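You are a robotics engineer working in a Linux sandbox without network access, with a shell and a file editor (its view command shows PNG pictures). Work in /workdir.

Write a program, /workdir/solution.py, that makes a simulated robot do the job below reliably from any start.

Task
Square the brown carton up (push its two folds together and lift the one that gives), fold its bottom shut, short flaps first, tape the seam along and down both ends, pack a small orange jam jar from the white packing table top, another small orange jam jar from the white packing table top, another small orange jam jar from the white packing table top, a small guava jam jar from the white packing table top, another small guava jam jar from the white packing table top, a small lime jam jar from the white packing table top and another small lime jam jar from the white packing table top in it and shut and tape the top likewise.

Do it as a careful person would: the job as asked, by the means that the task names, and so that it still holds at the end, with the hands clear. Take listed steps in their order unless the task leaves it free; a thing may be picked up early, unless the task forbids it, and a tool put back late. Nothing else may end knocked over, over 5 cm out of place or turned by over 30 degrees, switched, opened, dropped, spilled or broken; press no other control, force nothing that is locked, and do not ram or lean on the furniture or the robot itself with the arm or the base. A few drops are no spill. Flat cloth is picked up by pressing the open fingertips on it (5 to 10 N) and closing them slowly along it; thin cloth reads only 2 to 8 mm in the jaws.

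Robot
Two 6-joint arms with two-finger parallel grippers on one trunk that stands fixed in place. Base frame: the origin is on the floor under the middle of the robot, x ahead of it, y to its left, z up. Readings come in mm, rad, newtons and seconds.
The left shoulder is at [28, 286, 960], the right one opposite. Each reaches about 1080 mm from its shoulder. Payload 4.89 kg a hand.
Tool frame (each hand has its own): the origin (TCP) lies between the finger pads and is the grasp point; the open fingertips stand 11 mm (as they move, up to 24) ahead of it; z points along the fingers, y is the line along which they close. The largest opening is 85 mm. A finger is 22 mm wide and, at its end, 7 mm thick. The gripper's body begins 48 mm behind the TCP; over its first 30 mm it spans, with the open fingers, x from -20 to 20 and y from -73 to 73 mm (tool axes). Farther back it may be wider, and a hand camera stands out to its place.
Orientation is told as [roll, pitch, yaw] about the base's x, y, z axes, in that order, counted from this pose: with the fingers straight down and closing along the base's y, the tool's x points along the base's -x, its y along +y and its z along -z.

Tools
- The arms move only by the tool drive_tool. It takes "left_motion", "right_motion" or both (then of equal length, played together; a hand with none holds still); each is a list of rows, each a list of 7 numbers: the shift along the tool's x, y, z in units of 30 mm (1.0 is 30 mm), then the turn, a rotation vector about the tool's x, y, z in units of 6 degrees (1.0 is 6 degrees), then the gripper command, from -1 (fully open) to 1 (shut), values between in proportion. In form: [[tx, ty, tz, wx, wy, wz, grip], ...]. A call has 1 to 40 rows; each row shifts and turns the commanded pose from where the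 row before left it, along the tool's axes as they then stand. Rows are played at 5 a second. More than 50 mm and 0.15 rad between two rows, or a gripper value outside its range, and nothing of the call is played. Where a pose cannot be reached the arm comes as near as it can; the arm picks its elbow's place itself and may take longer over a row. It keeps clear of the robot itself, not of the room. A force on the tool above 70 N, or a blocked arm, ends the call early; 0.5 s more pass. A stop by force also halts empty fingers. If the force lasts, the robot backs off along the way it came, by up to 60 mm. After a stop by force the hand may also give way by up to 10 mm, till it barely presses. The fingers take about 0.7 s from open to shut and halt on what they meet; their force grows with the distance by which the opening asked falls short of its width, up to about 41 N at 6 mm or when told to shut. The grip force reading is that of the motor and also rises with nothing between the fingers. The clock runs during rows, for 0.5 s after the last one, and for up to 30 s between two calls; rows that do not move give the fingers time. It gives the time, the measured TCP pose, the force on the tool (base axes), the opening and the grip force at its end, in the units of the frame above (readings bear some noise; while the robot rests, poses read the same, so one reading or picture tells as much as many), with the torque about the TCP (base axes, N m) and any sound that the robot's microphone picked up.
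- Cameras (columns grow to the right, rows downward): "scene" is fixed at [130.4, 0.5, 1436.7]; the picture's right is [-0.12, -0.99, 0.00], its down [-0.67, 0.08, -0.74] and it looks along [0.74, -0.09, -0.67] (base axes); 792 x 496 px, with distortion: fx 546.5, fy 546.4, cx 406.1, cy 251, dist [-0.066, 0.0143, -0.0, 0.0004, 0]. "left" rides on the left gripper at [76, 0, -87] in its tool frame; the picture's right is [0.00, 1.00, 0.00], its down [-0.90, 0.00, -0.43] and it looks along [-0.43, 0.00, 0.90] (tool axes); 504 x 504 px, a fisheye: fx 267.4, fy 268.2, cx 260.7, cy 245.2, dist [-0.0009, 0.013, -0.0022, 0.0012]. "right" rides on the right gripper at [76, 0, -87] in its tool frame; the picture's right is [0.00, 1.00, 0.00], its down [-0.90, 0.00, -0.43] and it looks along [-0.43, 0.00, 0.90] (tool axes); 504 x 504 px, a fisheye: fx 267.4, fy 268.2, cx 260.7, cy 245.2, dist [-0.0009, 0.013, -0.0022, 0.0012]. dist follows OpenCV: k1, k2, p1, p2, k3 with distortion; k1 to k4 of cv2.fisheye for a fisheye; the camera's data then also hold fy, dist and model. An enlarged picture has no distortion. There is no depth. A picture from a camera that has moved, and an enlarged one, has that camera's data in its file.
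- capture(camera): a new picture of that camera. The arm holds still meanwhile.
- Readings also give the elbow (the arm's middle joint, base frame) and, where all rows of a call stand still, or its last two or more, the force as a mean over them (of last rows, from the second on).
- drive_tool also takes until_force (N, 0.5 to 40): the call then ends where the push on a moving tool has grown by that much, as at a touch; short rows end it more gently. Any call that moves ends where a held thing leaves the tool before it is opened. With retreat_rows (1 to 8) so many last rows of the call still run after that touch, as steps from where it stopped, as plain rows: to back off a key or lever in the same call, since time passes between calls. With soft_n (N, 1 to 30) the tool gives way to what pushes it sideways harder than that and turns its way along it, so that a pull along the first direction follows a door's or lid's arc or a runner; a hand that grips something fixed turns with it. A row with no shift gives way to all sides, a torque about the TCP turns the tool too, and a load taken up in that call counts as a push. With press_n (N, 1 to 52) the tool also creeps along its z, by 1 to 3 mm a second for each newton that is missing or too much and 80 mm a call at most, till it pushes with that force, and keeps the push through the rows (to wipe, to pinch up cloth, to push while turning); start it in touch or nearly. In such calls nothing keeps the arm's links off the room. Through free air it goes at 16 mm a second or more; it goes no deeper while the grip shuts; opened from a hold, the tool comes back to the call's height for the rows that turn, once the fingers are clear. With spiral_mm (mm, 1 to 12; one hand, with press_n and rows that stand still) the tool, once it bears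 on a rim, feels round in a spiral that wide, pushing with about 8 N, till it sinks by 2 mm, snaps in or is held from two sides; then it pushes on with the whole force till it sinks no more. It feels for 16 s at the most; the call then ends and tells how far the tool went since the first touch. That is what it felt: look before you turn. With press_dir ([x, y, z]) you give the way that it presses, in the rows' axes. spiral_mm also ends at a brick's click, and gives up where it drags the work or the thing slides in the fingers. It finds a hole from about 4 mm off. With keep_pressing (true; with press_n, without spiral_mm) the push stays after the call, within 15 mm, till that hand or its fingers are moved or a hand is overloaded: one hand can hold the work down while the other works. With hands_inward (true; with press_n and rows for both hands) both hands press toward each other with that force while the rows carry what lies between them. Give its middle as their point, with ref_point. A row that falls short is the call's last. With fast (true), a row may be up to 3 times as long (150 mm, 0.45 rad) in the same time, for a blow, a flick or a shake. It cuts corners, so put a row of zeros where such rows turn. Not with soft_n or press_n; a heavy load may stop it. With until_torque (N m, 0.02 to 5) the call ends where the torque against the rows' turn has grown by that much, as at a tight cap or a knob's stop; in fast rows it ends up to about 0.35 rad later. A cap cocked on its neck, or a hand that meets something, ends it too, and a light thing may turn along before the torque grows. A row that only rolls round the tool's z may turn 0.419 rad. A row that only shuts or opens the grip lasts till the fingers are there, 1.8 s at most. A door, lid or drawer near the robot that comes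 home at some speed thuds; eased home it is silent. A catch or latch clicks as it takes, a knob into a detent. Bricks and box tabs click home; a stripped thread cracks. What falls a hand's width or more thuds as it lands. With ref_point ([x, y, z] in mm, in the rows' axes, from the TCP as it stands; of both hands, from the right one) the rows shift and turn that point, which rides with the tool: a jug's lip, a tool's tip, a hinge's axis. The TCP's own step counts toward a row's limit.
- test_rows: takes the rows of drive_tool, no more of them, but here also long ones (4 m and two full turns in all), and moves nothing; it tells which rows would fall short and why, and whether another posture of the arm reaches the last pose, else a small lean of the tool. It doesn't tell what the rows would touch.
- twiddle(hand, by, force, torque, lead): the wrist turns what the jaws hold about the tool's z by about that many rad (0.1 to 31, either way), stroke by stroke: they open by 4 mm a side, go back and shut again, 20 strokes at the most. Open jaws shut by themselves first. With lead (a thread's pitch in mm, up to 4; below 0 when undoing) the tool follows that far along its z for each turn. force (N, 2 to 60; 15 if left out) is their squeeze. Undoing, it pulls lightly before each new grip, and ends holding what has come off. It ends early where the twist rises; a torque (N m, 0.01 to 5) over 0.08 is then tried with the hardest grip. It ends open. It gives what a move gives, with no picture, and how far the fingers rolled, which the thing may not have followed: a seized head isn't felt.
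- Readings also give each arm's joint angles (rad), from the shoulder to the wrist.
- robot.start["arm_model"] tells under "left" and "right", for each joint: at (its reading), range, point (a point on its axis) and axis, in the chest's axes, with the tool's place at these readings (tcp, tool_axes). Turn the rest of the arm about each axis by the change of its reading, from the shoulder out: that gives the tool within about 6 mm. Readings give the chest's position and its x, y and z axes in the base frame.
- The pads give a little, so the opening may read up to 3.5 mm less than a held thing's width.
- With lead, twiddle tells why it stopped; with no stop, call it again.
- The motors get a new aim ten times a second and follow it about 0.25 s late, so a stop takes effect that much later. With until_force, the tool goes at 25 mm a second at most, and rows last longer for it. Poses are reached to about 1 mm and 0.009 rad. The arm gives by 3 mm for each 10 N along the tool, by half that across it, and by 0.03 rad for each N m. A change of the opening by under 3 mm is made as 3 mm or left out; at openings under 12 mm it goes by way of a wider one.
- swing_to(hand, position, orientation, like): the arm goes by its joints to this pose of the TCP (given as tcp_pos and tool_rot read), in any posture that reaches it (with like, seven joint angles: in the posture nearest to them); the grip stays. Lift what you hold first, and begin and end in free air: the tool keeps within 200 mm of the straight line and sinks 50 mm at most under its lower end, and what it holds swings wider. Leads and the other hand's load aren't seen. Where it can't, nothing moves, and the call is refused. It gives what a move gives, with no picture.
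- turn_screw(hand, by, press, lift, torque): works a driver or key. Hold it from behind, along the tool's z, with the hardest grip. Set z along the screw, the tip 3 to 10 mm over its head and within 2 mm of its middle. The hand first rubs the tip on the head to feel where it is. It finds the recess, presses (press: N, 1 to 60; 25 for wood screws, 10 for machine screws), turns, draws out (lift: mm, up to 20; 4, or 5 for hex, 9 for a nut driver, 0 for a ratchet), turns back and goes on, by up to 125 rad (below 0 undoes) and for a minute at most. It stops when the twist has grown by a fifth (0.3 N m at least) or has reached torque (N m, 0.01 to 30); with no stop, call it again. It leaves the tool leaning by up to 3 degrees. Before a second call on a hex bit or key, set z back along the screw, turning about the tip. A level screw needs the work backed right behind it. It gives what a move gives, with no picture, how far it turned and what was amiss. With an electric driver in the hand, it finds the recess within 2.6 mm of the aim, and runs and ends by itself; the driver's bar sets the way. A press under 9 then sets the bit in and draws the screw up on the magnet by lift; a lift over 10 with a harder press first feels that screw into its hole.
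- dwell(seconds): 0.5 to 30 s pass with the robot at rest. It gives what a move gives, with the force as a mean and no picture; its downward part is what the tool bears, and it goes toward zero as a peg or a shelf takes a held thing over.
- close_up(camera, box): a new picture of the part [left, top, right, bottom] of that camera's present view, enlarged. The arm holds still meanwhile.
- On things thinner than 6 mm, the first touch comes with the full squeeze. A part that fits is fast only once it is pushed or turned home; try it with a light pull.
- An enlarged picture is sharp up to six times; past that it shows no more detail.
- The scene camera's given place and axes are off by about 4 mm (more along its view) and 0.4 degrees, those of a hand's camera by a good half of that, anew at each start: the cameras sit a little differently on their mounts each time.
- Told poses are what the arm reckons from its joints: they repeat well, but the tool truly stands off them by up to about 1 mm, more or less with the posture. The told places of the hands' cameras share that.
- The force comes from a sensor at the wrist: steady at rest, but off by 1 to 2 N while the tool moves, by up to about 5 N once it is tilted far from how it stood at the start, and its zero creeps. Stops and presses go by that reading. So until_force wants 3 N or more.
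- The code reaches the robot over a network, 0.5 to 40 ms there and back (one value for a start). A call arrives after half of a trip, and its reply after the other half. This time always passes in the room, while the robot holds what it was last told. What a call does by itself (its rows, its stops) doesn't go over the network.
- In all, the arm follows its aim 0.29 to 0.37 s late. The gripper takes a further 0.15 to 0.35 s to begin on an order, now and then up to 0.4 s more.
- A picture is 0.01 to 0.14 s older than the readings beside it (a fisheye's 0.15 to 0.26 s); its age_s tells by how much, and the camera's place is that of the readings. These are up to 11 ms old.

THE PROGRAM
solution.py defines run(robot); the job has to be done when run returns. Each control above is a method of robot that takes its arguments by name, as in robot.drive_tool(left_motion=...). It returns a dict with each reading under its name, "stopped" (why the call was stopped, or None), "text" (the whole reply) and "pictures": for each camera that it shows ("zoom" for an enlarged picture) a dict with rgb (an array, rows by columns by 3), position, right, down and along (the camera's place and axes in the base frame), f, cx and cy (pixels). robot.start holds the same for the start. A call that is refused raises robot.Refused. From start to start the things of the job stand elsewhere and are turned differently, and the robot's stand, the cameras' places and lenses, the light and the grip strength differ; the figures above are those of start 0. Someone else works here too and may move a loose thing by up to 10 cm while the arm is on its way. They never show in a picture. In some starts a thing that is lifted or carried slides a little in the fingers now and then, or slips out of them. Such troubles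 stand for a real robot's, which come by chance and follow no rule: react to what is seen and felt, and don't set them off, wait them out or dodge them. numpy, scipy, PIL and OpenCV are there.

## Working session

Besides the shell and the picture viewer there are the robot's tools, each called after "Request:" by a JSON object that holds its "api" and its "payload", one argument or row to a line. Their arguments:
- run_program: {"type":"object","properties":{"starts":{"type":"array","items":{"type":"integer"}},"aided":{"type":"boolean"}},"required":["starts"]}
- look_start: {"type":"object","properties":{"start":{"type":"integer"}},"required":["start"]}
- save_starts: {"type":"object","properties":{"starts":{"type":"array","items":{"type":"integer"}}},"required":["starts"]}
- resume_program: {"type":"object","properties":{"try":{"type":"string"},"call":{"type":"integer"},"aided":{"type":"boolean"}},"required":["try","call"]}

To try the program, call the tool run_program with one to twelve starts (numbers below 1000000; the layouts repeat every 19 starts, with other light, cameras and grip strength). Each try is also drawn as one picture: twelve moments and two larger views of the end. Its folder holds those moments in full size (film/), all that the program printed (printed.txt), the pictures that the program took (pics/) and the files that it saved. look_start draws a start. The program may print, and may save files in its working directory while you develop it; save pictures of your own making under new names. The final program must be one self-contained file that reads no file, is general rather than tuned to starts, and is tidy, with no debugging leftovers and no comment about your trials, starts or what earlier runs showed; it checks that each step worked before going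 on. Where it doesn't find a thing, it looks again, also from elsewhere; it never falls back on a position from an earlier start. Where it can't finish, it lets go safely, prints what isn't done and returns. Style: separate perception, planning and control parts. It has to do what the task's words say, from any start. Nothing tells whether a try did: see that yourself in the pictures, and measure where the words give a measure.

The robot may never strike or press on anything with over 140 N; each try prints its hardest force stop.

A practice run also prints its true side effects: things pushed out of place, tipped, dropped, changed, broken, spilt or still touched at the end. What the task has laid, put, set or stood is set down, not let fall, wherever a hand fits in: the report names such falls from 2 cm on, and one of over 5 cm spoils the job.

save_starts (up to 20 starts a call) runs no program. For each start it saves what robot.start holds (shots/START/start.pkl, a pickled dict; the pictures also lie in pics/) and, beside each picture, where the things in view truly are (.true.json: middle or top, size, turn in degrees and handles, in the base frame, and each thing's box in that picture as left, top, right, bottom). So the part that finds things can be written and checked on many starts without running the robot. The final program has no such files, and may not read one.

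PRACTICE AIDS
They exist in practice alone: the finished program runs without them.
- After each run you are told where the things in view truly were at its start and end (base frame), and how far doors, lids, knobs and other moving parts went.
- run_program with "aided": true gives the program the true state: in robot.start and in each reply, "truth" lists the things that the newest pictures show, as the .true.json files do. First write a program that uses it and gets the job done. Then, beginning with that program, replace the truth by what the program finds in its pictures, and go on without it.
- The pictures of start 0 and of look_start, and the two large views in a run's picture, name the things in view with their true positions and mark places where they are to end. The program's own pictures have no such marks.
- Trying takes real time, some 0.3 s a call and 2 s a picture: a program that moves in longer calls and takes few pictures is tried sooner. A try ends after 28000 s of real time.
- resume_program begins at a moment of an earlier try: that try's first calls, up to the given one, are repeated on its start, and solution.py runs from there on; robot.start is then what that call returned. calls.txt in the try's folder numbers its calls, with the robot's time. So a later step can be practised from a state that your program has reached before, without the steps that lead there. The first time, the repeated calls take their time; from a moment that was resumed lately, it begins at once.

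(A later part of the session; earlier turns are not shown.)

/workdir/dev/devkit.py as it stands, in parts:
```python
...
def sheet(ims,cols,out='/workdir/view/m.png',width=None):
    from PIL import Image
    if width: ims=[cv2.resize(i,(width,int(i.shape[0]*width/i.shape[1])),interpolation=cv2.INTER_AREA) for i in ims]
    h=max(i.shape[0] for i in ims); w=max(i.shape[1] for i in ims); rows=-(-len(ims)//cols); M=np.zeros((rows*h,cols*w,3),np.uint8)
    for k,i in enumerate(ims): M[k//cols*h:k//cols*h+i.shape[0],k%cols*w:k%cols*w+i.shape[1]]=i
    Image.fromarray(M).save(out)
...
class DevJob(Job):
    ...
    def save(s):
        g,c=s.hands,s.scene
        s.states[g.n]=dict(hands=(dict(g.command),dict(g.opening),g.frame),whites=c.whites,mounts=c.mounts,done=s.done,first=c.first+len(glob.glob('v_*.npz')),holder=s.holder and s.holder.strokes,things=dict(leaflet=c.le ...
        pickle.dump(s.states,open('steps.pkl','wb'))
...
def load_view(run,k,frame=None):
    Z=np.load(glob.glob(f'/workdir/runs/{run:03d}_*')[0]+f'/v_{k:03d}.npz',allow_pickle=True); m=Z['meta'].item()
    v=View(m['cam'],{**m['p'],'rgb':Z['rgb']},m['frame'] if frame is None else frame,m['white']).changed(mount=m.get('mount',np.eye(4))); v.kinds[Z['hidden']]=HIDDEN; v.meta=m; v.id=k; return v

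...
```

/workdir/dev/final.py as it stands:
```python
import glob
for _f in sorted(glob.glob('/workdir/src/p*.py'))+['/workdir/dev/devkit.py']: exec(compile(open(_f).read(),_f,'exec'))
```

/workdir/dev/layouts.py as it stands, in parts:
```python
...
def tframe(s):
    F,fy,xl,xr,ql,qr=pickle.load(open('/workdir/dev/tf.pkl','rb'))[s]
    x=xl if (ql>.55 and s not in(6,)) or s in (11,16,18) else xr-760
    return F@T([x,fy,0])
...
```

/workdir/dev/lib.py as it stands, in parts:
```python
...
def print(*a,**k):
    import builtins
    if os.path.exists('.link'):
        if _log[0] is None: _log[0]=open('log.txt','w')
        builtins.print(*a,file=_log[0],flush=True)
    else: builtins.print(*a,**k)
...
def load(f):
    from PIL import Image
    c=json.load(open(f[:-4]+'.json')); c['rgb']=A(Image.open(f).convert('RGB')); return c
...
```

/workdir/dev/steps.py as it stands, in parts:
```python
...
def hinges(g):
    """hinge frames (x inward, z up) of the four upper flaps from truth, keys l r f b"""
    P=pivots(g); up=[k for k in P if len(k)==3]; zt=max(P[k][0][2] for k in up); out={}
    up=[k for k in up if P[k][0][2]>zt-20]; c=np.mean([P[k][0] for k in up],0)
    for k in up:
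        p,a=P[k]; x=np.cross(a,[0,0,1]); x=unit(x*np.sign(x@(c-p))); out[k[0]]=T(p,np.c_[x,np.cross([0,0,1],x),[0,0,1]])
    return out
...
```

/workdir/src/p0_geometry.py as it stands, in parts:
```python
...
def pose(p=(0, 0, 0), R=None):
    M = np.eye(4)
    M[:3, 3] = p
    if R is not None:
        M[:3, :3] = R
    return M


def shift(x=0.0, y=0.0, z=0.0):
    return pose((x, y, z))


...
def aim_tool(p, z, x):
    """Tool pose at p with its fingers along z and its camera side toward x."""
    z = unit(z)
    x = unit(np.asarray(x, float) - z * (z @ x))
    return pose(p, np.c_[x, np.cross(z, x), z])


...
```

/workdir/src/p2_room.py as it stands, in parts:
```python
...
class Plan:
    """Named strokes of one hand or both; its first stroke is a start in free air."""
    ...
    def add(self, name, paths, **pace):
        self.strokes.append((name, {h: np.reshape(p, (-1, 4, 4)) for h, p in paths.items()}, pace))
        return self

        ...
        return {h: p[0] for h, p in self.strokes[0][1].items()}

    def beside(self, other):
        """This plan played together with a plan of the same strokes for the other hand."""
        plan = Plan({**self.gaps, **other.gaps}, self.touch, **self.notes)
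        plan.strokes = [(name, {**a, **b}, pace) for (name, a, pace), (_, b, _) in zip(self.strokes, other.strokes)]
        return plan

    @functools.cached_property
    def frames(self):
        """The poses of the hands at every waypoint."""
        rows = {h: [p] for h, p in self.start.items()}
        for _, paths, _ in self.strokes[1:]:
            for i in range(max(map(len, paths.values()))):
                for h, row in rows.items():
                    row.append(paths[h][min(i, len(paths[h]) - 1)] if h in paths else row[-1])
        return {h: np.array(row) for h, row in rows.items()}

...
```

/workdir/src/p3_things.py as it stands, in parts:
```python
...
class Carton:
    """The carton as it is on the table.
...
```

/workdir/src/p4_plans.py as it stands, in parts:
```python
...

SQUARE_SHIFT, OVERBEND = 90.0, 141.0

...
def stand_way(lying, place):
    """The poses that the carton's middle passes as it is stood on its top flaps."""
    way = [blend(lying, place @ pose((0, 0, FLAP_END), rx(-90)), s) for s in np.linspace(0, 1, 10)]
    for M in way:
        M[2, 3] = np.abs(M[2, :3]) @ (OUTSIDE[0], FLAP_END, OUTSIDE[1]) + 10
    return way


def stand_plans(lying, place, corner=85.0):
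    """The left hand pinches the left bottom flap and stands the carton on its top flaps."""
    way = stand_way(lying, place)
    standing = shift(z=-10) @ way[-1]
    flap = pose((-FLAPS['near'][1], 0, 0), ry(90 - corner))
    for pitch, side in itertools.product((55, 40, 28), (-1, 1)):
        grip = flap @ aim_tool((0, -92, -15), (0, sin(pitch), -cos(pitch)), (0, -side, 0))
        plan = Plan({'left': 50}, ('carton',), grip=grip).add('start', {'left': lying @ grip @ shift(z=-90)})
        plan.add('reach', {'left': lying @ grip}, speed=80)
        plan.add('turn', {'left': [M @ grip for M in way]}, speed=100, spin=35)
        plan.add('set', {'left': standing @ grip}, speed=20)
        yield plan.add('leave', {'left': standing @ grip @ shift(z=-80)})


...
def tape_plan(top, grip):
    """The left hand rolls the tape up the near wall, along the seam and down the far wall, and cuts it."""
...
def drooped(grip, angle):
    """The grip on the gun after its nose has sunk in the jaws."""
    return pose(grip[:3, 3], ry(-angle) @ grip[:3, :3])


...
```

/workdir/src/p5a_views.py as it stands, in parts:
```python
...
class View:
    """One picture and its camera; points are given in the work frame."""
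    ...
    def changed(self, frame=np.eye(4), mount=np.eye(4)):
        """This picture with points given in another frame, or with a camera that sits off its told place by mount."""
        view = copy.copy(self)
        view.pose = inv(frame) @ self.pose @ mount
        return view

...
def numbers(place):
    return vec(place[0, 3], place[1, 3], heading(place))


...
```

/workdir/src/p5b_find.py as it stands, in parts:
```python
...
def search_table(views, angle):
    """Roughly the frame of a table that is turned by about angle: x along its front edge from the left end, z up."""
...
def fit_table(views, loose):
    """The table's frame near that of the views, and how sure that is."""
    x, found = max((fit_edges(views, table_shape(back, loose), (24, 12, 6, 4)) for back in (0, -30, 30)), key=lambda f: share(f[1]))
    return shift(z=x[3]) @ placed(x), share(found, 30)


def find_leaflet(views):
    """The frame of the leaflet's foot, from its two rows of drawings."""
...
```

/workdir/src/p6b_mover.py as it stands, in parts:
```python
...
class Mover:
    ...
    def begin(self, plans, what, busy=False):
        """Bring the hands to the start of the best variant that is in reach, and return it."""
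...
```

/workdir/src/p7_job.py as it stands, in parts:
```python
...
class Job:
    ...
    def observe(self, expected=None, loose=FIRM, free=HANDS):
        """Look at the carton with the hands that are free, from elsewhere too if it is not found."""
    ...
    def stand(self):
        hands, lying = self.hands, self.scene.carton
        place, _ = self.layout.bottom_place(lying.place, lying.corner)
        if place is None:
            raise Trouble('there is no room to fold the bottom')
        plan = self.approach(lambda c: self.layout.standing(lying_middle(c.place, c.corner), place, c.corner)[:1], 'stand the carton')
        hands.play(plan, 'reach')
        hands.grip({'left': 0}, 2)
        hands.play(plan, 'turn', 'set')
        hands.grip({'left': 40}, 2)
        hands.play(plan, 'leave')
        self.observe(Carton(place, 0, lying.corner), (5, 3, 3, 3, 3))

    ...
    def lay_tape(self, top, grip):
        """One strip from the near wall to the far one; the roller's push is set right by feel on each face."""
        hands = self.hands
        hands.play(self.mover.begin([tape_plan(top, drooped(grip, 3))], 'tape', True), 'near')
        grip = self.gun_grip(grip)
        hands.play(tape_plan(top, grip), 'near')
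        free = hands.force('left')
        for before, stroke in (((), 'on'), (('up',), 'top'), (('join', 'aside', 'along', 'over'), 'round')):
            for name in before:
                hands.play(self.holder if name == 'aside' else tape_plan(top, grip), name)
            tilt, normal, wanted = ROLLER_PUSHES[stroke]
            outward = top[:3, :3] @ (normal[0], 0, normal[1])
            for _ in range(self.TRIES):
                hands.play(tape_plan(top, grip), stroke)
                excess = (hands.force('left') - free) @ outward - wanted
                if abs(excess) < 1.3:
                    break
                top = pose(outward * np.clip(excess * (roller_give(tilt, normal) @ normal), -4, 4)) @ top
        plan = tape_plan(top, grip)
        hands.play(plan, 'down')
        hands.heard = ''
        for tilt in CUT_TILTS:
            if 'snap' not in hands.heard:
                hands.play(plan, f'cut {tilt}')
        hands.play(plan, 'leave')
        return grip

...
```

```bash
cd /workdir && for d in runs/045_* runs/047_*; do echo $d $(stat -c %y $d/v_000.npz | cut -c12-19) $(stat -c %y $d/log.txt | cut -c12-19); done; grep -E "^\[(1[6-9]|2[0-9]|6[7-9]|7[0-9]|8[0-9]|9[0-9]|10[0-9])\]" runs/047_start11/log.txt | cut -c1-130
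```

```text
runs/045_start11 07:45:06 07:46:24
runs/045_start13 07:45:06 07:46:14
runs/045_start16 07:45:26 07:45:53
runs/045_start2 07:45:06 07:46:03
runs/045_start5 07:45:26 07:46:21
runs/045_start8 07:45:07 07:46:22
runs/047_start11 07:54:57 07:59:30
[16]  L 270,125,118 f-1,-1,2 g60 R 496,109,121 f0,-0,0 g60 
[21] lower L 271,125,36 f-1,-1,2 g60 R 496,109,39 f1,-1,1 g60 
[22] press L 271,125,28 f-2,-1,8 g61 R 495,109,30 f0,-2,6 g60 
[23] slide L 244,83,28 f3,2,7 g61 R 437,194,30 f2,-3,6 g61 
[24] leave L 242,82,98 f-0,-0,0 g61 R 437,195,101 f1,-1,-0 g60 
[25]  L 279,210,251 f-1,-1,0 g60 R 458,43,224 f0,-1,-2 g60 
[28]  L 247,91,118 f-0,-0,2 g60 R 459,166,121 f1,-1,-0 g60 
[67]  R 513,-33,352 f-0,-0,-0 g30 
[68]  L 345,-12,137 f0,-0,2 g51 
[72] reach L 319,21,58 f-0,-0,2 g50 
[73] grip L 319,21,58 f-0,-0,2 g4 
[74] turn L 442,37,217 f-3,-1,1 g4 
[75] set L 443,37,215 f-3,0,18 g4 
[76] grip L 443,37,215 f-3,-0,2 g40 
[77] leave L 373,25,243 f-3,-0,1 g40 
[78]  L 340,147,371 f-2,-0,1 g40 R 468,70,360 f-0,-1,-1 g30 
[81]  L 380,299,292 f-1,-1,1 g0 R 455,20,297 f0,-1,-1 g85 
[86] lower L 384,282,229 f-0,-1,1 g0 R 449,48,238 f0,-2,-0 g85 
[87] fold L 399,210,176 f-1,-0,6 g0 R 433,133,177 f-0,-2,1 g85 
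[88] bridge R 431,141,154 f1,-2,6 g85 
[89] leave L 390,250,252 f-0,-1,-0 g0 
[90]  L 274,83,333 f-1,-1,1 g0 
[92]  L 284,102,307 f-2,-1,2 g0 
[94] lower L 305,106,247 f-2,-1,1 g0 
[95] fold L 373,119,189 f0,0,11 g0 
[96] press L 373,119,183 f-1,0,16 g0 
[97] release L 372,119,183 f-3,-1,16 g0 R 431,141,249 f1,-1,-0 g85 
[98]  L 372,119,183 f-3,-0,16 g0 R 534,201,307 f0,-0,0 g50 
[100] lower L 372,119,183 f-3,-0,17 g0 R 517,199,245 f0,-0,1 g50 
[101] fold L 372,119,183 f-3,-0,16 g0 R 437,183,184 f-1,-0,4 g50 
[102] hold L 372,119,183 f-5,-1,17 g0 R 412,192,180 f-0,0,7 g51 
[103] leave L 323,110,252 f-2,-1,0 g0 R 412,192,180 f-0,-0,8 g51 
[104]  L 358,139,372 f-1,-1,0 g0 R 412,192,180 f-1,-1,8 g51 
[106]  L 121,126,117 f-0,0,2 g55 R 412,192,180 f-1,-1,8 g51 
[109]  L 121,129,118 f-0,-0,1 g55 R 412,192,180 f-1,-0,8 g51 
```

```bash
cd /workdir && python - <<'E'
import re
def sub(f,a,b,n=1):
    s=open(f).read(); assert s.count(a)>=1,(f,a); open(f,'w').write(s.replace(a,b) if n==0 else s.replace(a,b,n))
sub('src/p2_room.py','''    @functools.cached_property
    def frames''','''    def until(self, name):
        """This plan without what comes after the stroke of that name."""
        plan = Plan(self.gaps, self.touch, self.held, **self.notes)
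        plan.strokes = self.strokes[:1 + [stroke[0] for stroke in self.strokes].index(name)]
        return plan

    @functools.cached_property
    def frames''')
sub('src/p4_plans.py','''    way = stand_way(lying, place)
    standing = shift(z=-10) @ way[-1]
    flap = pose((-FLAPS['near'][1], 0, 0), ry(90 - corner))
    for pitch, side in itertools.product((55, 40, 28), (-1, 1)):
        grip = flap @ aim_tool((0, -92, -15), (0, sin(pitch), -cos(pitch)), (0, -side, 0))
        plan = Plan({'left': 50}, ('carton',), grip=grip).add('start', {'left': lying @ grip @ shift(z=-90)})
        plan.add('reach', {'left': lying @ grip}, speed=80)
        plan.add('turn', {'left': [M @ grip for M in way]}, speed=100, spin=35)
        plan.add('set', {'left': standing @ grip}, speed=20)
        yield plan.add('leave', {'left': standing @ grip @ shift(z=-80)})''','''    way = stand_way(lying, place)
    way = [M @ pose((-FLAPS['near'][1], 0, 0), ry(90 - c)) for M, c in zip(way, np.linspace(corner, STANDING_CORNER, len(way)))]
    for pitch, side in itertools.product((55, 40, 28), (-1, 1)):
        grip = aim_tool((0, -92, -15), (0, sin(pitch), -cos(pitch)), (0, -side, 0))
        first, last = shift(z=lying[2, 3] - way[0][2, 3]) @ way[0] @ grip, shift(z=-10) @ way[-1] @ grip
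        plan = Plan({'left': 50}, ('carton',)).add('start', {'left': first @ shift(z=-90)}).add('reach', {'left': first}, speed=80)
        plan.add('turn', {'left': [M @ grip for M in way]}, speed=100, spin=35)
        plan.add('set', {'left': last}, speed=20, until_force=6)
        yield plan.add('leave', {'left': last @ shift(z=-80)})''')
sub('src/p4_plans.py','SQUARE_SHIFT, OVERBEND = 90.0, 141.0','SQUARE_SHIFT, OVERBEND, STANDING_CORNER = 90.0, 141.0, 89.0')
sub('src/p7_job.py','self.observe(Carton(place, 0, lying.corner), (5, 3, 3, 3, 3))','self.observe(Carton(place, 0, STANDING_CORNER), (5, 3, 3, 3, 3))')
sub('src/p7_job.py',"self.mover.begin([tape_plan(top, drooped(grip, 3))], 'tape', True), 'near')","self.mover.begin([tape_plan(top, drooped(grip, 3)).until('near')], 'tape', True), 'near')")
E
./go 99
```

```text
(no output)
```

Request:
{"api": "run_program", "payload": {
  "starts": [11,5,13,16],
  "aided": true
}}

```text
start 11: the program ran to its end; ended at 443 s after 243 calls; force stops 0; side effects: none; picture: runs/048_start11/film.png
truly, at the start (base frame, mm): small orange jam jar middle [700.0, -124.0, 766.0], turned -35.0 degrees; brown carton inside top [462.0, 27.0, 813.0], turned -49.0 degrees; small orange jam jar middle [644.0, -193.0, 766.0], turned -29.0 degrees; small orange jam jar middle [719.0, -217.0, 766.0], turned -62.0 degrees; small guava jam jar middle [790.0, -165.0, 766.0], turned -61.0 degrees; small guava jam jar middle [766.0, -68.0, 766.0], turned -67.0 degrees; small lime jam jar middle [868.0, -77.0, 766.0], turned -35.0 degrees; small lime jam jar middle [817.0, -22.0, 766.0], turned -56.0 degrees; brown carton left top flap middle [524.0, 127.0, 748.0], turned to 0.0 degrees (shut 90.0, open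 0.0); brown carton front top flap middle [550.0, 103.0, 742.0], turned to 0.0 degrees (shut 90.0, open 0.0); brown carton left wall middle [467.0, 78.0, 748.0], turned to 2.0 degrees (shut 90.0, open 0.0); carton leaflet middle [802.0, 194.0, 873.0], turned -44.0 degrees; brown carton back top flap middle [641.0, -4.0, 751.0], turned to 0.0 degrees (shut 90.0, open 0.0); ice pop mould middle [897.0, -261.0, 942.0], turned -41.0 degrees; brown carton back wall middle [581.0, -55.0, 751.0], turned to 178.0 degrees (shut 90.0, open 0.0); brown carton left bottom flap middle [410.0, 29.0, 748.0], turned to 0.0 degrees (shut 90.0, open 0.0)
truly, at the end (base frame, mm): brown carton middle [601.0, -40.0, 785.0], turned -120.0 degrees; small orange jam jar middle [577.0, 62.0, 773.0], turned -145.0 degrees; brown carton inside top [539.0, -5.0, 748.0], turned -120.0 degrees; small orange jam jar middle [499.0, -75.0, 773.0], turned 118.0 degrees; small orange jam jar middle [669.0, -45.0, 766.0], turned -36.0 degrees; small guava jam jar middle [790.0, -165.0, 766.0], turned -61.0 degrees; small guava jam jar middle [766.0, -68.0, 766.0], turned -67.0 degrees; small lime jam jar middle [868.0, -77.0, 766.0], turned -35.0 degrees; small lime jam jar middle [817.0, -22.0, 766.0], turned -56.0 degrees; red tape gun middle [389.0, 273.0, 769.0], turned 49.0 degrees; brown carton back top flap middle [453.0, 46.0, 851.0], turned to -50.9 degrees (shut 90.0, open 0.0); brown carton left top flap middle [606.0, 113.0, 847.0], turned to -51.1 degrees (shut 90.0, open 0.0); brown carton back wall middle [477.0, 32.0, 785.0], turned to 89.7 degrees (shut 90.0, open 0.0); brown carton left wall middle [592.0, 89.0, 785.0], turned to 90.3 degrees (shut 90.0, open 0.0); brown carton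 left bottom flap middle [574.0, 58.0, 745.0], turned to 89.7 degrees (shut 90.0, open 0.0); brown carton back bottom flap middle [508.0, 14.0, 742.0], turned to 90.1 degrees (shut 90.0, open 0.0)
truly, parts that move: brown carton left top flap turns from 90 (shut) to 0 (open) degrees: 0 at the start, -95.9 to 0 on the way, -51.1 at the end; brown carton front top flap turns from 90 (shut) to 0 (open) degrees: 0 at the start, -95.2 to 0.4 on the way, -50.5 at the end; brown carton left wall turns from 90 (shut) to 0 (open) degrees: 2 at the start, 2 to 135 on the way, 90.3 at the end; brown carton back top flap turns from 90 (shut) to 0 (open) degrees: 0 at the start, -95.5 to 0.7 on the way, -50.9 at the end; brown carton back wall turns from 90 (shut) to 0 (open) degrees: 178 at the start, 45 to 178 on the way, 89.7 at the end; brown carton left bottom flap turns from 90 (shut) to 0 (open) degrees: 0 at the start, -2.2 to 102 on the way, 89.7 at the end; brown carton right bottom flap turns from 90 (shut) to 0 (open) degrees: -0 at the start, -0 to 102.8 on the way, 89.7 at the end; brown carton back bottom flap turns from 90 (shut) to 0 (open) degrees: 0 at the start, 0 to 91.1 on the way, 90.1 at the end

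start 5: the program ran to its end; ended at 493 s after 252 calls; force stops 0; side effects: none; picture: runs/048_start5/film.png
truly, at the start (base frame, mm): brown carton middle [585.0, 152.0, 742.0], turned -22.0 degrees; small orange jam jar middle [807.0, -137.0, 766.0], turned -57.0 degrees; brown carton inside top [571.0, 118.0, 813.0], turned -22.0 degrees; small orange jam jar middle [673.0, -82.0, 766.0], turned -61.0 degrees; small orange jam jar middle [776.0, -71.0, 766.0], turned -47.0 degrees; small guava jam jar middle [834.0, -14.0, 766.0], turned -49.0 degrees; small guava jam jar middle [858.0, -87.0, 766.0], turned -56.0 degrees; small lime jam jar middle [964.0, -6.0, 766.0], turned -32.0 degrees; small lime jam jar middle [878.0, 40.0, 766.0], turned -64.0 degrees; carton leaflet middle [891.0, 279.0, 873.0], turned -42.0 degrees; brown carton front top flap middle [614.0, 225.0, 742.0], turned to 0.0 degrees (shut 90.0, open 0.0); brown carton left top flap middle [580.0, 235.0, 748.0], turned to 0.0 degrees (shut 90.0, open 0.0); ice pop mould middle [968.0, -190.0, 942.0], turned -41.0 degrees; brown carton back top flap middle [744.0, 173.0, 751.0], turned to 0.0 degrees (shut 90.0, open 0.0); brown carton left wall middle [552.0, 165.0, 748.0], turned to 2.0 degrees (shut 90.0, open 0.0); red tape gun middle [444.0, 323.0, 769.0], turned 51.0 degrees
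truly, at the end (base frame, mm): brown carton middle [670.0, 34.0, 785.0], turned -120.0 degrees; small orange jam jar middle [645.0, 136.0, 773.0], turned 157.0 degrees; brown carton inside top [608.0, 70.0, 748.0], turned -120.0 degrees; small orange jam jar middle [569.0, 4.0, 773.0], turned 148.0 degrees; small orange jam jar middle [756.0, -105.0, 761.0], turned -41.0 degrees; small guava jam jar middle [834.0, -14.0, 766.0], turned -49.0 degrees; small guava jam jar middle [858.0, -87.0, 766.0], turned -56.0 degrees; small lime jam jar middle [964.0, -6.0, 766.0], turned -32.0 degrees; small lime jam jar middle [878.0, 40.0, 766.0], turned -64.0 degrees; brown carton front top flap middle [691.0, 22.0, 854.0], turned to -43.5 degrees (shut 90.0, open 0.0); brown carton back top flap middle [521.0, 119.0, 850.0], turned to -51.8 degrees (shut 90.0, open 0.0); brown carton left top flap middle [675.0, 187.0, 846.0], turned to -52.1 degrees (shut 90.0, open 0.0); brown carton right top flap middle [541.0, -47.0, 846.0], turned to -51.8 degrees (shut 90.0, open 0.0); brown carton right wall middle [555.0, -23.0, 785.0], turned to 89.9 degrees (shut 90.0, open 0.0); brown carton right bottom flap middle [572.0, 8.0, 746.0], turned to 89.8 degrees (shut 90.0, open 0.0); brown carton front bottom flap middle [639.0, 52.0, 742.0], turned to 90.0 degrees (shut 90.0, open 0.0)
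truly, parts that move: brown carton front top flap turns from 90 (shut) to 0 (open) degrees: 0 at the start, -96.4 to 1.7 on the way, -43.5 at the end; brown carton left top flap turns from 90 (shut) to 0 (open) degrees: 0 at the start, -97.6 to 0 on the way, -52.1 at the end; brown carton back top flap turns from 90 (shut) to 0 (open) degrees: 0 at the start, -97.3 to 1.7 on the way, -51.8 at the end; brown carton left wall turns from 90 (shut) to 0 (open) degrees: 2 at the start, 2 to 135 on the way, 89.9 at the end; brown carton left bottom flap turns from 90 (shut) to 0 (open) degrees: 0 at the start, -0.5 to 103.5 on the way, 89.8 at the end; brown carton back bottom flap turns from 90 (shut) to 0 (open) degrees: 0 at the start, 0 to 91.1 on the way, 90.1 at the end; brown carton right bottom flap turns from 90 (shut) to 0 (open) degrees: -0 at the start, -0 to 102.2 on the way, 89.8 at the end; brown carton back wall turns from 90 (shut) to 0 (open) degrees: 178 at the start, 45 to 178 on the way, 90.1 at the end

start 13: the program ran to its end; ended at 38 s after 12 calls; force stops 0; side effects: none; picture: runs/048_start13/film.png
truly, at the start (base frame, mm): brown carton middle [390.0, -285.0, 742.0], turned -90.0 degrees; small orange jam jar middle [278.0, -593.0, 766.0], turned -101.0 degrees; brown carton inside top [353.0, -285.0, 813.0], turned -90.0 degrees; small orange jam jar middle [317.0, -668.0, 766.0], turned -90.0 degrees; small orange jam jar middle [356.0, -593.0, 766.0], turned -79.0 degrees; small guava jam jar middle [395.0, -668.0, 766.0], turned -101.0 degrees; small guava jam jar middle [434.0, -593.0, 766.0], turned -90.0 degrees; small lime jam jar middle [512.0, -593.0, 766.0], turned -101.0 degrees; small lime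 jam jar middle [473.0, -668.0, 766.0], turned -79.0 degrees; ice pop mould middle [400.0, -955.0, 942.0], turned -88.0 degrees; ice pop mould middle [400.0, -887.0, 942.0], turned -93.0 degrees; ice pop mould middle [400.0, -819.0, 942.0], turned -86.0 degrees; ice pop mould middle [485.0, -921.0, 942.0], turned -83.0 degrees; ice pop mould middle [485.0, -853.0, 942.0], turned -96.0 degrees; red tape gun middle [414.0, -83.0, 769.0], turned 5.0 degrees; ice pop stand middle [440.0, -1125.0, 921.0], turned -90.0 degrees
truly, at the end (base frame, mm): brown carton middle [390.0, -285.0, 742.0], turned -90.0 degrees; small orange jam jar middle [278.0, -593.0, 766.0], turned -101.0 degrees; brown carton inside top [353.0, -285.0, 813.0], turned -90.0 degrees; small orange jam jar middle [317.0, -668.0, 766.0], turned -90.0 degrees; small orange jam jar middle [356.0, -593.0, 766.0], turned -79.0 degrees; small guava jam jar middle [395.0, -668.0, 766.0], turned -101.0 degrees; small guava jam jar middle [434.0, -593.0, 766.0], turned -90.0 degrees; small lime jam jar middle [512.0, -593.0, 766.0], turned -101.0 degrees; small lime jam jar middle [473.0, -668.0, 766.0], turned -79.0 degrees; ice pop mould middle [400.0, -819.0, 942.0], turned -86.0 degrees; ice pop mould middle [400.0, -887.0, 942.0], turned -93.0 degrees; ice pop mould middle [485.0, -853.0, 942.0], turned -96.0 degrees; red tape gun middle [414.0, -83.0, 769.0], turned 5.0 degrees; brown carton back bottom flap middle [311.0, -425.0, 751.0], turned to 0.0 degrees (shut 90.0, open 0.0); ice pop mould middle [400.0, -955.0, 942.0], turned -88.0 degrees; brown carton back wall middle [390.0, -425.0, 751.0], turned to 178.0 degrees (shut 90.0, open 0.0)
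truly, parts that move: brown carton back top flap turns from 90 (shut) to 0 (open) degrees: 0 at the start, 0 to 0 on the way, 0 at the end; brown carton back wall turns from 90 (shut) to 0 (open) degrees: 178 at the start, 178 to 178 on the way, 178 at the end; brown carton right wall turns from 90 (shut) to 0 (open) degrees: 2 at the start, 2 to 2 on the way, 2 at the end; brown carton front top flap turns from 90 (shut) to 0 (open) degrees: 0 at the start, 0 to 0 on the way, 0 at the end; brown carton back bottom flap turns from 90 (shut) to 0 (open) degrees: 0 at the start, 0 to 0 on the way, 0 at the end; brown carton right bottom flap turns from 90 (shut) to 0 (open) degrees: -0 at the start, -0 to -0 on the way, -0 at the end; brown carton left top flap turns from 90 (shut) to 0 (open) degrees: 0 at the start, 0 to 0 on the way, 0 at the end; brown carton left wall turns from 90 (shut) to 0 (open) degrees: 2 at the start, 2 to 2 on the way, 2 at the end

start 16: the program ran to its end; ended at 84 s after 35 calls; force stops 1, the hardest at 77 N; side effects: parcel jar3 is still touched; picture: runs/048_start16/film.png
truly, at the start (base frame, mm): brown carton middle [462.0, -244.0, 742.0], turned -99.0 degrees; small orange jam jar middle [406.0, -520.0, 766.0], turned -75.0 degrees; brown carton inside top [426.0, -238.0, 813.0], turned -99.0 degrees; small orange jam jar middle [322.0, -505.0, 766.0], turned -94.0 degrees; small orange jam jar middle [324.0, -619.0, 766.0], turned -74.0 degrees; small guava jam jar middle [491.0, -521.0, 766.0], turned -81.0 degrees; small guava jam jar middle [408.0, -627.0, 766.0], turned -122.0 degrees; small lime jam jar middle [521.0, -614.0, 766.0], turned -78.0 degrees; small lime jam jar middle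 [557.0, -542.0, 766.0], turned -95.0 degrees; ice pop mould middle [450.0, -769.0, 942.0], turned -86.0 degrees; red tape gun middle [478.0, -30.0, 769.0], turned 6.0 degrees; ice pop mould middle [535.0, -803.0, 942.0], turned -96.0 degrees; ice pop mould middle [450.0, -837.0, 942.0], turned -93.0 degrees; brown carton left top flap middle [542.0, -221.0, 748.0], turned to 0.0 degrees (shut 90.0, open 0.0); brown carton left wall middle [468.0, -209.0, 748.0], turned to 2.0 degrees (shut 90.0, open 0.0); brown carton front top flap middle [540.0, -256.0, 742.0], turned to 0.0 degrees (shut 90.0, open 0.0)
truly, at the end (base frame, mm): brown carton middle [436.0, -226.0, 742.0], turned -90.0 degrees; small orange jam jar middle [406.0, -520.0, 766.0], turned -74.0 degrees; brown carton inside top [399.0, -226.0, 813.0], turned -90.0 degrees; small orange jam jar middle [322.0, -505.0, 766.0], turned -94.0 degrees; small orange jam jar middle [324.0, -619.0, 766.0], turned -74.0 degrees; small guava jam jar middle [491.0, -521.0, 766.0], turned -81.0 degrees; small guava jam jar middle [408.0, -627.0, 766.0], turned -122.0 degrees; small lime jam jar middle [521.0, -614.0, 766.0], turned -78.0 degrees; small lime jam jar middle [557.0, -542.0, 766.0], turned -95.0 degrees; red tape gun middle [478.0, -30.0, 769.0], turned 6.0 degrees; brown carton left wall middle [437.0, -191.0, 748.0], turned to 2.0 degrees (shut 90.0, open 0.0); brown carton right wall middle [435.0, -401.0, 744.0], turned to 2.0 degrees (shut 90.0, open 0.0); brown carton left top flap middle [512.0, -192.0, 748.0], turned to 0.0 degrees (shut 90.0, open 0.0); brown carton left bottom flap middle [362.0, -190.0, 748.0], turned to 0.0 degrees (shut 90.0, open 0.0); brown carton right bottom flap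 middle [360.0, -401.0, 744.0], turned to -0.0 degrees (shut 90.0, open 0.0); brown carton right top flap middle [510.0, -402.0, 744.0], turned to -0.0 degrees (shut 90.0, open 0.0)
truly, parts that move: brown carton left top flap turns from 90 (shut) to 0 (open) degrees: 0 at the start, 0 to 0 on the way, 0 at the end; brown carton left wall turns from 90 (shut) to 0 (open) degrees: 2 at the start, 2 to 2 on the way, 2 at the end; brown carton front top flap turns from 90 (shut) to 0 (open) degrees: 0 at the start, 0 to 0 on the way, 0 at the end; brown carton back top flap turns from 90 (shut) to 0 (open) degrees: 0 at the start, 0 to 0 on the way, 0 at the end; brown carton right top flap turns from 90 (shut) to 0 (open) degrees: -0 at the start, -0 to -0 on the way, -0 at the end; brown carton back wall turns from 90 (shut) to 0 (open) degrees: 178 at the start, 178 to 178 on the way, 178 at the end; brown carton right wall turns from 90 (shut) to 0 (open) degrees: 2 at the start, 2 to 2 on the way, 2 at the end; brown carton left bottom flap turns from 90 (shut) to 0 (open) degrees: 0 at the start, 0 to 0 on the way, 0 at the end
```

```bash
cd /workdir; W=190 ./lq 62 048_start11 | tail -52; W=190 ./lq 14 048_start5;  W=220 ./lq 14 048_start13; W=220 ./lq 14 048_start16
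```

```text
   carton v32 q0.80 [401.3 135.8 106. ] moved [ 0.2 -0.3  0.1] c89.1 [90.  90.  90.  90.1] | err [-0.1 -0.6  0.3] max 2.5 
== 5 turn the carton over @call 121 t=246
   plan carry the carton r around 9
   stayed v35 True q0.83 d1.8
   carton v37 q0.87 [430.6 141.4  70.8] moved [ 0.8 -0.4  0.3] c89.9 [90.  90.  89.8 90. ] | err [-0.  -0.7 -0. ] max 1.0 
   jars v37 8->8 seen o3 o3 g4 g4 l4 l4
   plan carry the carton l table 14
   stayed v40 True q0.77 d4.3
   carton v42 q0.86 [399.9 117.3 105.5] moved [-0.8  0.4  0. ] c88.8 [ 1.  -0.3  0.1  2.5] | err [-1.   0.5  0. ] max 2.7 
   jars v42 8->8 seen g3 l2 o3 g3 l4
== 6 open the top flaps @call 150 t=305
   plan open the top flaps l leaflet 32
   stayed v45 True q0.72 d4.0
   carton v47 q0.83 [399.7 117.5 105.4] moved [ 0.2  0.1 -0.1] c88.8 [-48.8 -58.4   0.1   2.5] | err [0.1 0.6 0. ] max 1.9 ltf=-51 rtf=-52
   jars v47 8->8 seen o4 o5 o5 g6 g7 l8 l8
   plan open the top flaps pair 54
   stayed v50 True q0.66 d0.5
   carton v52 q0.79 [400.8 117.4 105.5] moved [-0.4 -1.   0. ] c89.6 [-49.4 -56.2 -49.8 -50.4] | err [-0.9 -0.8  0. ] max 1.9 btf=-51 ftf=-50 ltf=-51 rtf=-52
== 7 pack jar 1 (orange) @call 172 t=338
   plan take a jar r jars -3
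   jars v53 8->8 seen o1 o2 o2 g3
   plan pack a jar r self 79
   carton v54 q0.82 [400.4 115.9 106. ] moved [-1.4  0.8  0.6] c88.9 [-52.1 -56.7 -50.8 -50.8] | err [-2.3 -0.   0. ] max 2.8 btf=-51 ftf=-50 ltf=-51 rtf=-52
   jars v54 7->7 seen 
   plan pack a jar r self 78
[190] set R 380,189,64 f1,-1,1 g40 stopped in row 19 (right hand): TOUCH
== 8 pack jar 2 (orange) @call 192 t=373
   plan take a jar r jars 4
   jars v55 7->7 seen o4 g4 g21
   plan pack a jar r self 92
   carton v56 q0.85 [401.6 115.9 105.5] moved [-0.3 -1.1 -0.5] c89.4 [-53.  -59.6 -50.2 -53.4] | err [-2.5 -0.9  0. ] max 3.4 btf=-51 ftf=-50 ltf=-51 rtf=-52
   jars v56 6->6 seen g4
   plan pack a jar r self 92
[208] set R 422,42,63 f0,-1,2 g40 stopped in row 19 (right hand): TOUCH
== 9 pack jar 3 (orange) @call 210 t=404
   plan take a jar r jars -3
   jars v57 6->6 seen g1 g3 o1 l3
   plan take a jar r jars 4
   jars v58 6->6 seen g3 g4 o3 l4 l4
   plan take a jar r jars 5
   jars v59 6->6 seen 
   plan take a jar r jars 5
   jars v60 6->6 seen 
   plan take a jar r jars 5
   jars v61 6->6 seen 
   plan take a jar r jars 5
   jars v62 6->6 seen 
   plan take a jar r jars 5
   jars v63 6->6 seen 
   plan take a jar r jars 5
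   jars v64 6->6 seen 
TROUBLE no orange jar could be taken ['    log(f\'== {s.done} {name} @call {s.hands.n} t={s.hands.reply["time"]:.0f}\'); step(); s.done+=1; s.save()', '  File "/workdir/src/p7_job.py", line 
/workdir/runs/048_start5
   plan pack a jar r jars 71
   carton v62 q0.79 [396.4 118.7 105.3] moved [-0.4 -0.4  0. ] c89.8 [-50.8 -51.9 -48.  -48.5] | err [ 0.8  0.4 -0.2] max 1.2 btf=-52 ftf=-52 ltf=-52 rtf=-52
   jars v62 5->5 seen g1
   plan pack a jar r jars 71
[226] set R 416,44,63 f1,-0,1 g40 stopped in row 19 (right hand): TOUCH
== 9 pack jar 3 (orange) @call 228 t=456
   plan take a jar r jars 5
   jars v63 5->5 seen o2
   plan set a jar aside r around 16
[240] set R 629,49,40 f-2,-1,5 g40 stopped in row 16 (right hand): TOUCH
   plan take a jar r jars 5
   jars v64 5->5 seen o1 g1 g1 l1
[250] lift R 628,50,130 f0,-0,-1 g0 stopped in row 4 (right hand): the held thing left the tool; the commanded pose is now the measured one
TROUBLE stopped in row 4 (right hand): the held thing left the tool; the commanded pose is now the measured one ['           ~~~~~~~~~~^^^^^^^^^^^^^^^^^^^^^^^^^^^^^^^^^^^^^^^^^^^^^^^^^^^^^^^
/workdir/runs/048_start13
== 0 find the things @call 0 t=0
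   table q0.16 [402.7 -31.4 -76.9]
   table q0.04 [ 367.9 -667.7  -20.4]
   table q0.05 [  32.1 -741.7    0.1]
TROUBLE the packing table is not found ['    log(f\'== {s.done} {name} @call {s.hands.n} t={s.hands.reply["time"]:.0f}\'); step(); s.done+=1; s.save()', '  File "/workdir/src/p7_job.py", line 33, in survey', '  File "/wo
/workdir/runs/048_start16
[14] touch L 61,50,29 f-0,1,1 g30 stopped in row 9 (left hand): TOUCH
   jars v8 0->7 seen o2 o3 o2 g3 g4 l6 l6
   survey [] frame [264.2  66.  739.8] -90.1 leaflet [429.3 348.1   1.5] flat [310.7 198.7  -8.3] err [ 1.1 -2.9 -1. ] max 6.3 bw=178 lw=2 rw=2 gun [ 0.9 -0.4 -0.4]
   mounts left [ 2.4  1.4 -4.7] [ -8. -14.   0.] right [ 1.4  2.9 -6.6] [-3. -1.  4.] scene [ 1.5  0.2 -4.9] [-21.  -7. -17.]
   jars v8 0->7 seen o1 o0 o1 g0 g1 l2 l2
   survey [] frame [260.6  66.3 739.8] -90.0 leaflet [431.6 350.9   2.1] flat [309.8 201.   -8.9] err [-0.4 -0.1  0.6] max 1.0 bw=178 lw=2 rw=2 gun [-1.   1.1 -0.3]
== 1 square the carton up @call 15 t=44
   plan slide the carton l gun 52
   stayed v11 True q0.70 d2.1
   carton v13 q0.92 [292.4 175.3  -0.5] moved [ 2.4  5.3 -0.5] c2.1 [-0.   0.   0.1 -0.3] | err [-0.  -0.4  0.2] max 0.8 bw=178 lw=2 rw=2
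   plan square the carton r jars -1
   stayed v16 True q0.59 d1.4
[33] lower L 169,177,74 f0,1,-0 g30 R 557,173,75 f-2,-1,6 g31 stops so far: 1, the hardest at 77 N stopped in row 3 (right hand): the force on the tool passed its limit at 77 N (the readings are from after the stop); the
TROUBLE stopped in row 3 (right hand): the force on the tool passed its limit at 77 N (the readings are from after the stop); the commanded pose is now the measured one ['           ~~~~~~~~~~^^^^^^^^^^^^^^^^^^^^^^^^^^^^
```

```bash
cd /workdir && grep -A32 "== 9" runs/048_start5/log.txt | cut -c1-170 | head -36; cat mz; rm -f view/m.png; cat > dev/t_v.py <<'E'
from final import *
# t_v.py RUNDIRPREFIX cols width k...
d=glob.glob('/workdir/runs/'+sys.argv[1]+'*')[-1]; ims=[]
for k in map(int,sys.argv[4:]):
    Z=np.load(d+f'/v_{k:03d}.npz',allow_pickle=True); im=np.clip(Z['rgb']*1.15,0,255).astype(np.uint8); h=Z['hidden']; im[h]=im[h]*0.6+(0,0,60)
    cv2.putText(im,str(k),(5,25),0,.8,(255,255,0),2); ims.append(im)
sheet(ims,int(sys.argv[2]),width=int(sys.argv[3]))
E
cd dev; python t_v.py 048_start5 3 480 63 64 65
```

```text
== 9 pack jar 3 (orange) @call 228 t=456
   plan take a jar r jars 5
[229]  R 599,57,90 f-2,-2,4 g64 
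   jars v63 5->5 seen o2
[232]  R 601,57,90 f-2,-2,4 g64 
[233] reach R 574,57,63 f-1,-1,4 g64 
[234] reach R 551,57,40 f-2,-2,4 g64 
[235] grip R 551,57,40 f-2,-2,4 g40 
[236] lift R 551,57,115 f-1,-2,2 g40 
   plan set a jar aside r around 16
[237]  R 629,49,115 f-3,-2,3 g40 
[239] lower R 629,49,115 f-2,-1,3 g40 
[240] set R 629,49,40 f-2,-1,5 g40 stopped in row 16 (right hand): TOUCH
[241] grip R 629,49,40 f-2,-2,4 g49 
[242] leave R 651,49,106 f-2,-2,3 g49 
   plan take a jar r jars 5
[243]  R 630,49,127 f0,-1,-0 g64 
   jars v64 5->5 seen o1 g1 g1 l1
[246]  R 628,50,126 f1,-0,-1 g64 
[247] reach R 629,50,88 f1,-0,0 g64 
[248] reach R 629,50,56 f0,-0,-0 g64 
[249] grip R 629,50,56 f0,-0,-0 g40 
[250] lift R 628,50,130 f0,-0,-1 g0 stopped in row 4 (right hand): the held thing left the tool; the commanded pose is now the measured one
TROUBLE stopped in row 4 (right hand): the held thing left the tool; the commanded pose is now the measured one ['           ~~~~~~~~~~^^^^^^^^^^^^^^^^^^^^^^^^^^^^^^^^^^^
#!/bin/bash
# mz cols width [indices of zoom pictures of the last run, python slice]
d=$(ls -d /workdir/runs/* | tail -1)
python3 - "$d" "$1" "$2" "${3:-:-1}" <<'P'
import sys,glob,subprocess
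d,c,w,sl=sys.argv[1:]
F=sorted(f for f in glob.glob(d+'/pics/*.png') if not f.split('/')[-1].startswith('000'))
F=[F[i] for i in eval(sl)] if sl[0]=='[' else eval('F['+sl+']')
subprocess.run(['python3','/workdir/mont.py','/workdir/view/m.png',c,w]+F); print([f.split('/')[-1] for f in F])
P
```

View /workdir/view/m.png

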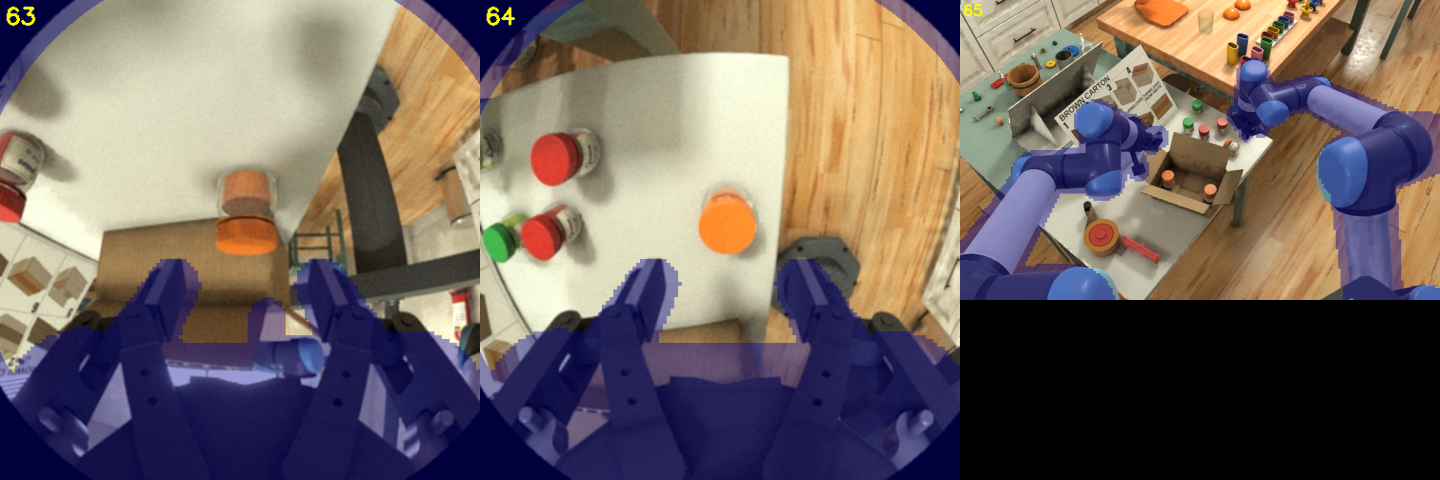

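```bash
cd /workdir/dev && rm -f ../view/m.png; python t_v.py 048_start11 3 400 57 58 59 && cp ../view/m.png ../view/a.png; python t_v.py 048_start13 5 300 0 1 2 3 4 5 6 7 8 && cp ../view/m.png ../view/b.png; python - <<'E'
from PIL import Image
a,b=Image.open('/workdir/view/a.png'),Image.open('/workdir/view/b.png'); m=Image.new('RGB',(1500,a.height+b.height)); m.paste(a,(0,0)); m.paste(b,(0,a.height)); m.save('/workdir/view/m.png')
E
grep -A22 "== 9" ../runs/048_start11/log.txt | cut -c1-120
```

```text
== 9 pack jar 3 (orange) @call 210 t=404
   plan take a jar r jars -3
[211]  R 601,147,126 f0,-1,1 g65 
   jars v57 6->6 seen g1 g3 o1 l3
[214]  R 600,148,126 f1,-1,0 g65 
[215] reach R 600,148,89 f1,-1,1 g65 
[216] reach R 600,148,56 f1,-1,1 g65 
[217] grip R 600,148,56 f0,-1,1 g0 
[218] grip R 600,148,56 f1,-1,0 g64 
[219]  R 600,148,126 f1,-1,0 g64 
   plan take a jar r jars 4
[220]  R 601,148,126 f1,-1,0 g64 
   jars v58 6->6 seen g3 g4 o3 l4 l4
[223]  L 172,371,352 f0,-1,0 g0 
   plan take a jar r jars 5
[224]  R 172,196,126 f1,-0,1 g64 
   jars v59 6->6 seen 
   plan take a jar r jars 5
[227]  R 172,196,126 f1,0,1 g64 
   jars v60 6->6 seen 
   plan take a jar r jars 5
[230]  R 172,196,126 f1,-0,1 g64 
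   jars v61 6->6 seen 
```

View /workdir/view/m.png

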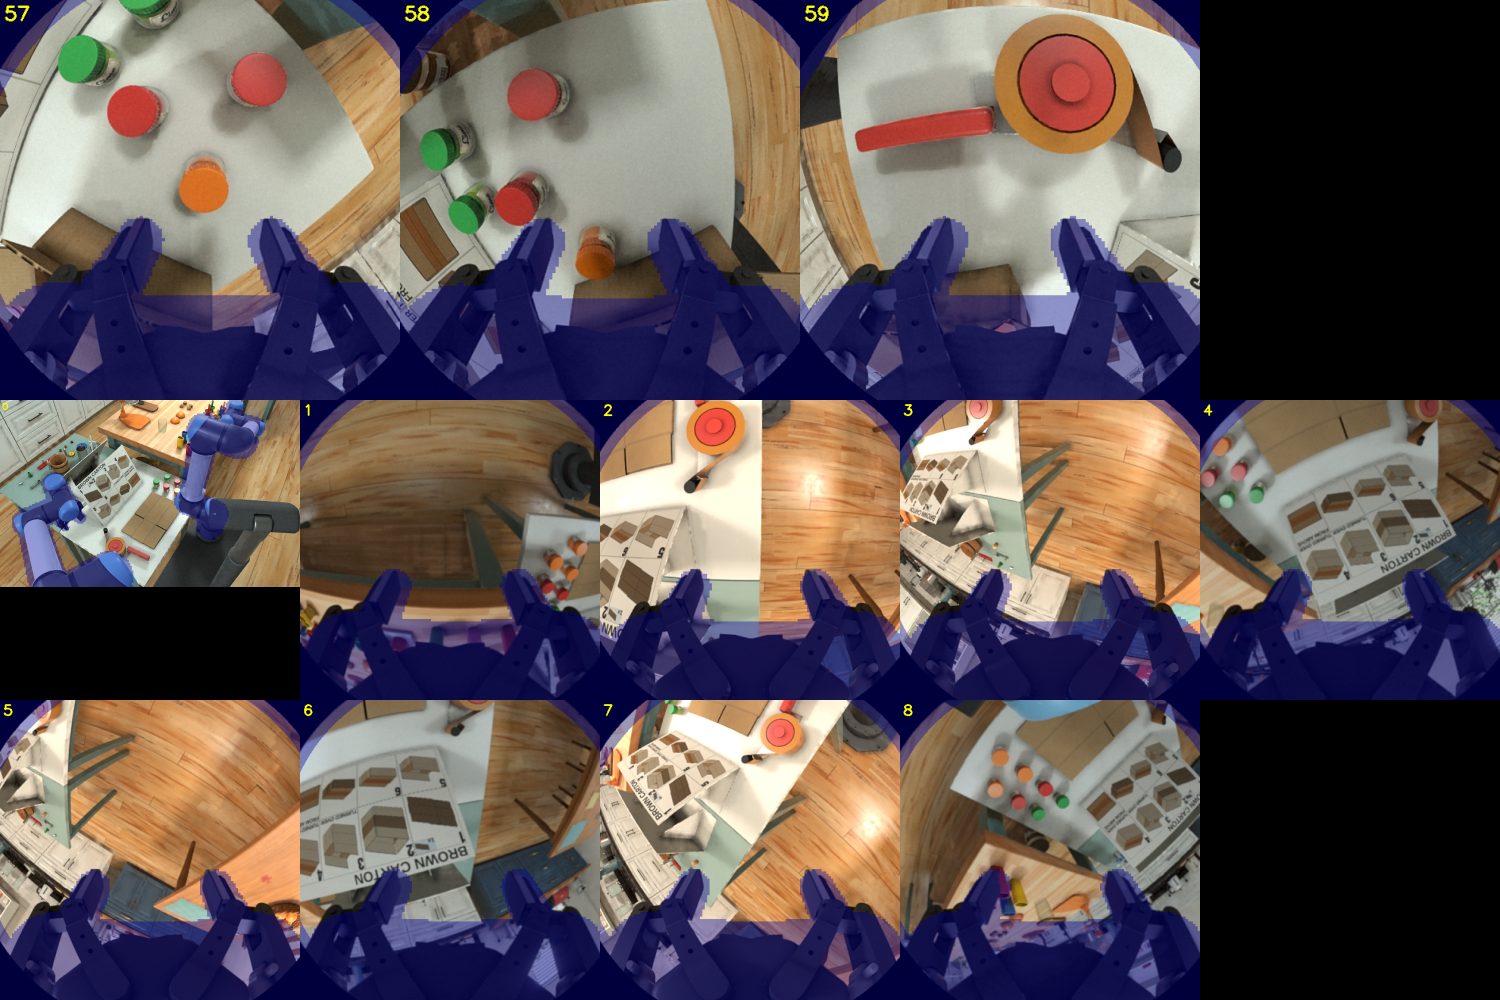

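```bash
cd /workdir/dev && export OMP_NUM_THREADS=1 OPENBLAS_NUM_THREADS=1 && rm -f ../view/m.png; cat > t_k.py <<'E'
from final import *
d=glob.glob('/workdir/runs/'+sys.argv[1]+'*')[-1]; s=int(d.split('start')[1]); V=[]
for k in range(int(sys.argv[2])):
    Z=np.load(d+f'/v_{k:03d}.npz',allow_pickle=True); m=Z['meta'].item(); v=View(m['cam'],{**m['p'],'rgb':Z['rgb']},m['frame'],m['white']); v.kinds[Z['hidden']]=HIDDEN; V.append(v); F=m['frame']
    if k<3: builtins.print(m['cam'],np.round(m['white']*100),F[:3,3])
T=inv(F)@LY.tframe(s%19); print('true',numbers(T),T[2,3])
C=np.array([(0,0,80),(255,255,255),(140,100,50),(255,150,0),(255,0,0),(0,200,0),(90,90,90)],np.uint8)
sheet([C[v.kinds] for v in V],5,width=300)
for a in (-90,-45):
    r=search_table(V,a); f,q=fit_table([v.changed(r) for v in V],20); print(a,numbers(r),numbers(r@f),f[2,3],q,find_leaflet([v.changed(r@f) for v in V])[1])
f,q=fit_table([v.changed(T) for v in V],20); print('from truth',numbers(f),q,find_leaflet([v.changed(T@f) for v in V])[1])
E
python t_k.py 048_start13 9
```

```text
scene [-5.  6.] [  0.    0.  739.8]
right [-2.  4.] [  0.    0.  739.8]
left [ 7. 12.] [  0.    0.  739.8]
true [204.  17. -90.] 0.20000000000004547
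-90 [504.6  28.3 -90. ] [512.2  12.  -90.1] -2.9254488413093935 0.6045801526717557 0.008067698846387361
-45 [392.3 -35.4 -74.9] [467.1   0.2 -83.5] 5.111816961887692 0.27344992050874406 0.018723436551305317
from truth [ 4.1 10.6 -0.2] 0.8273092369477911 0.9977307225258045
```

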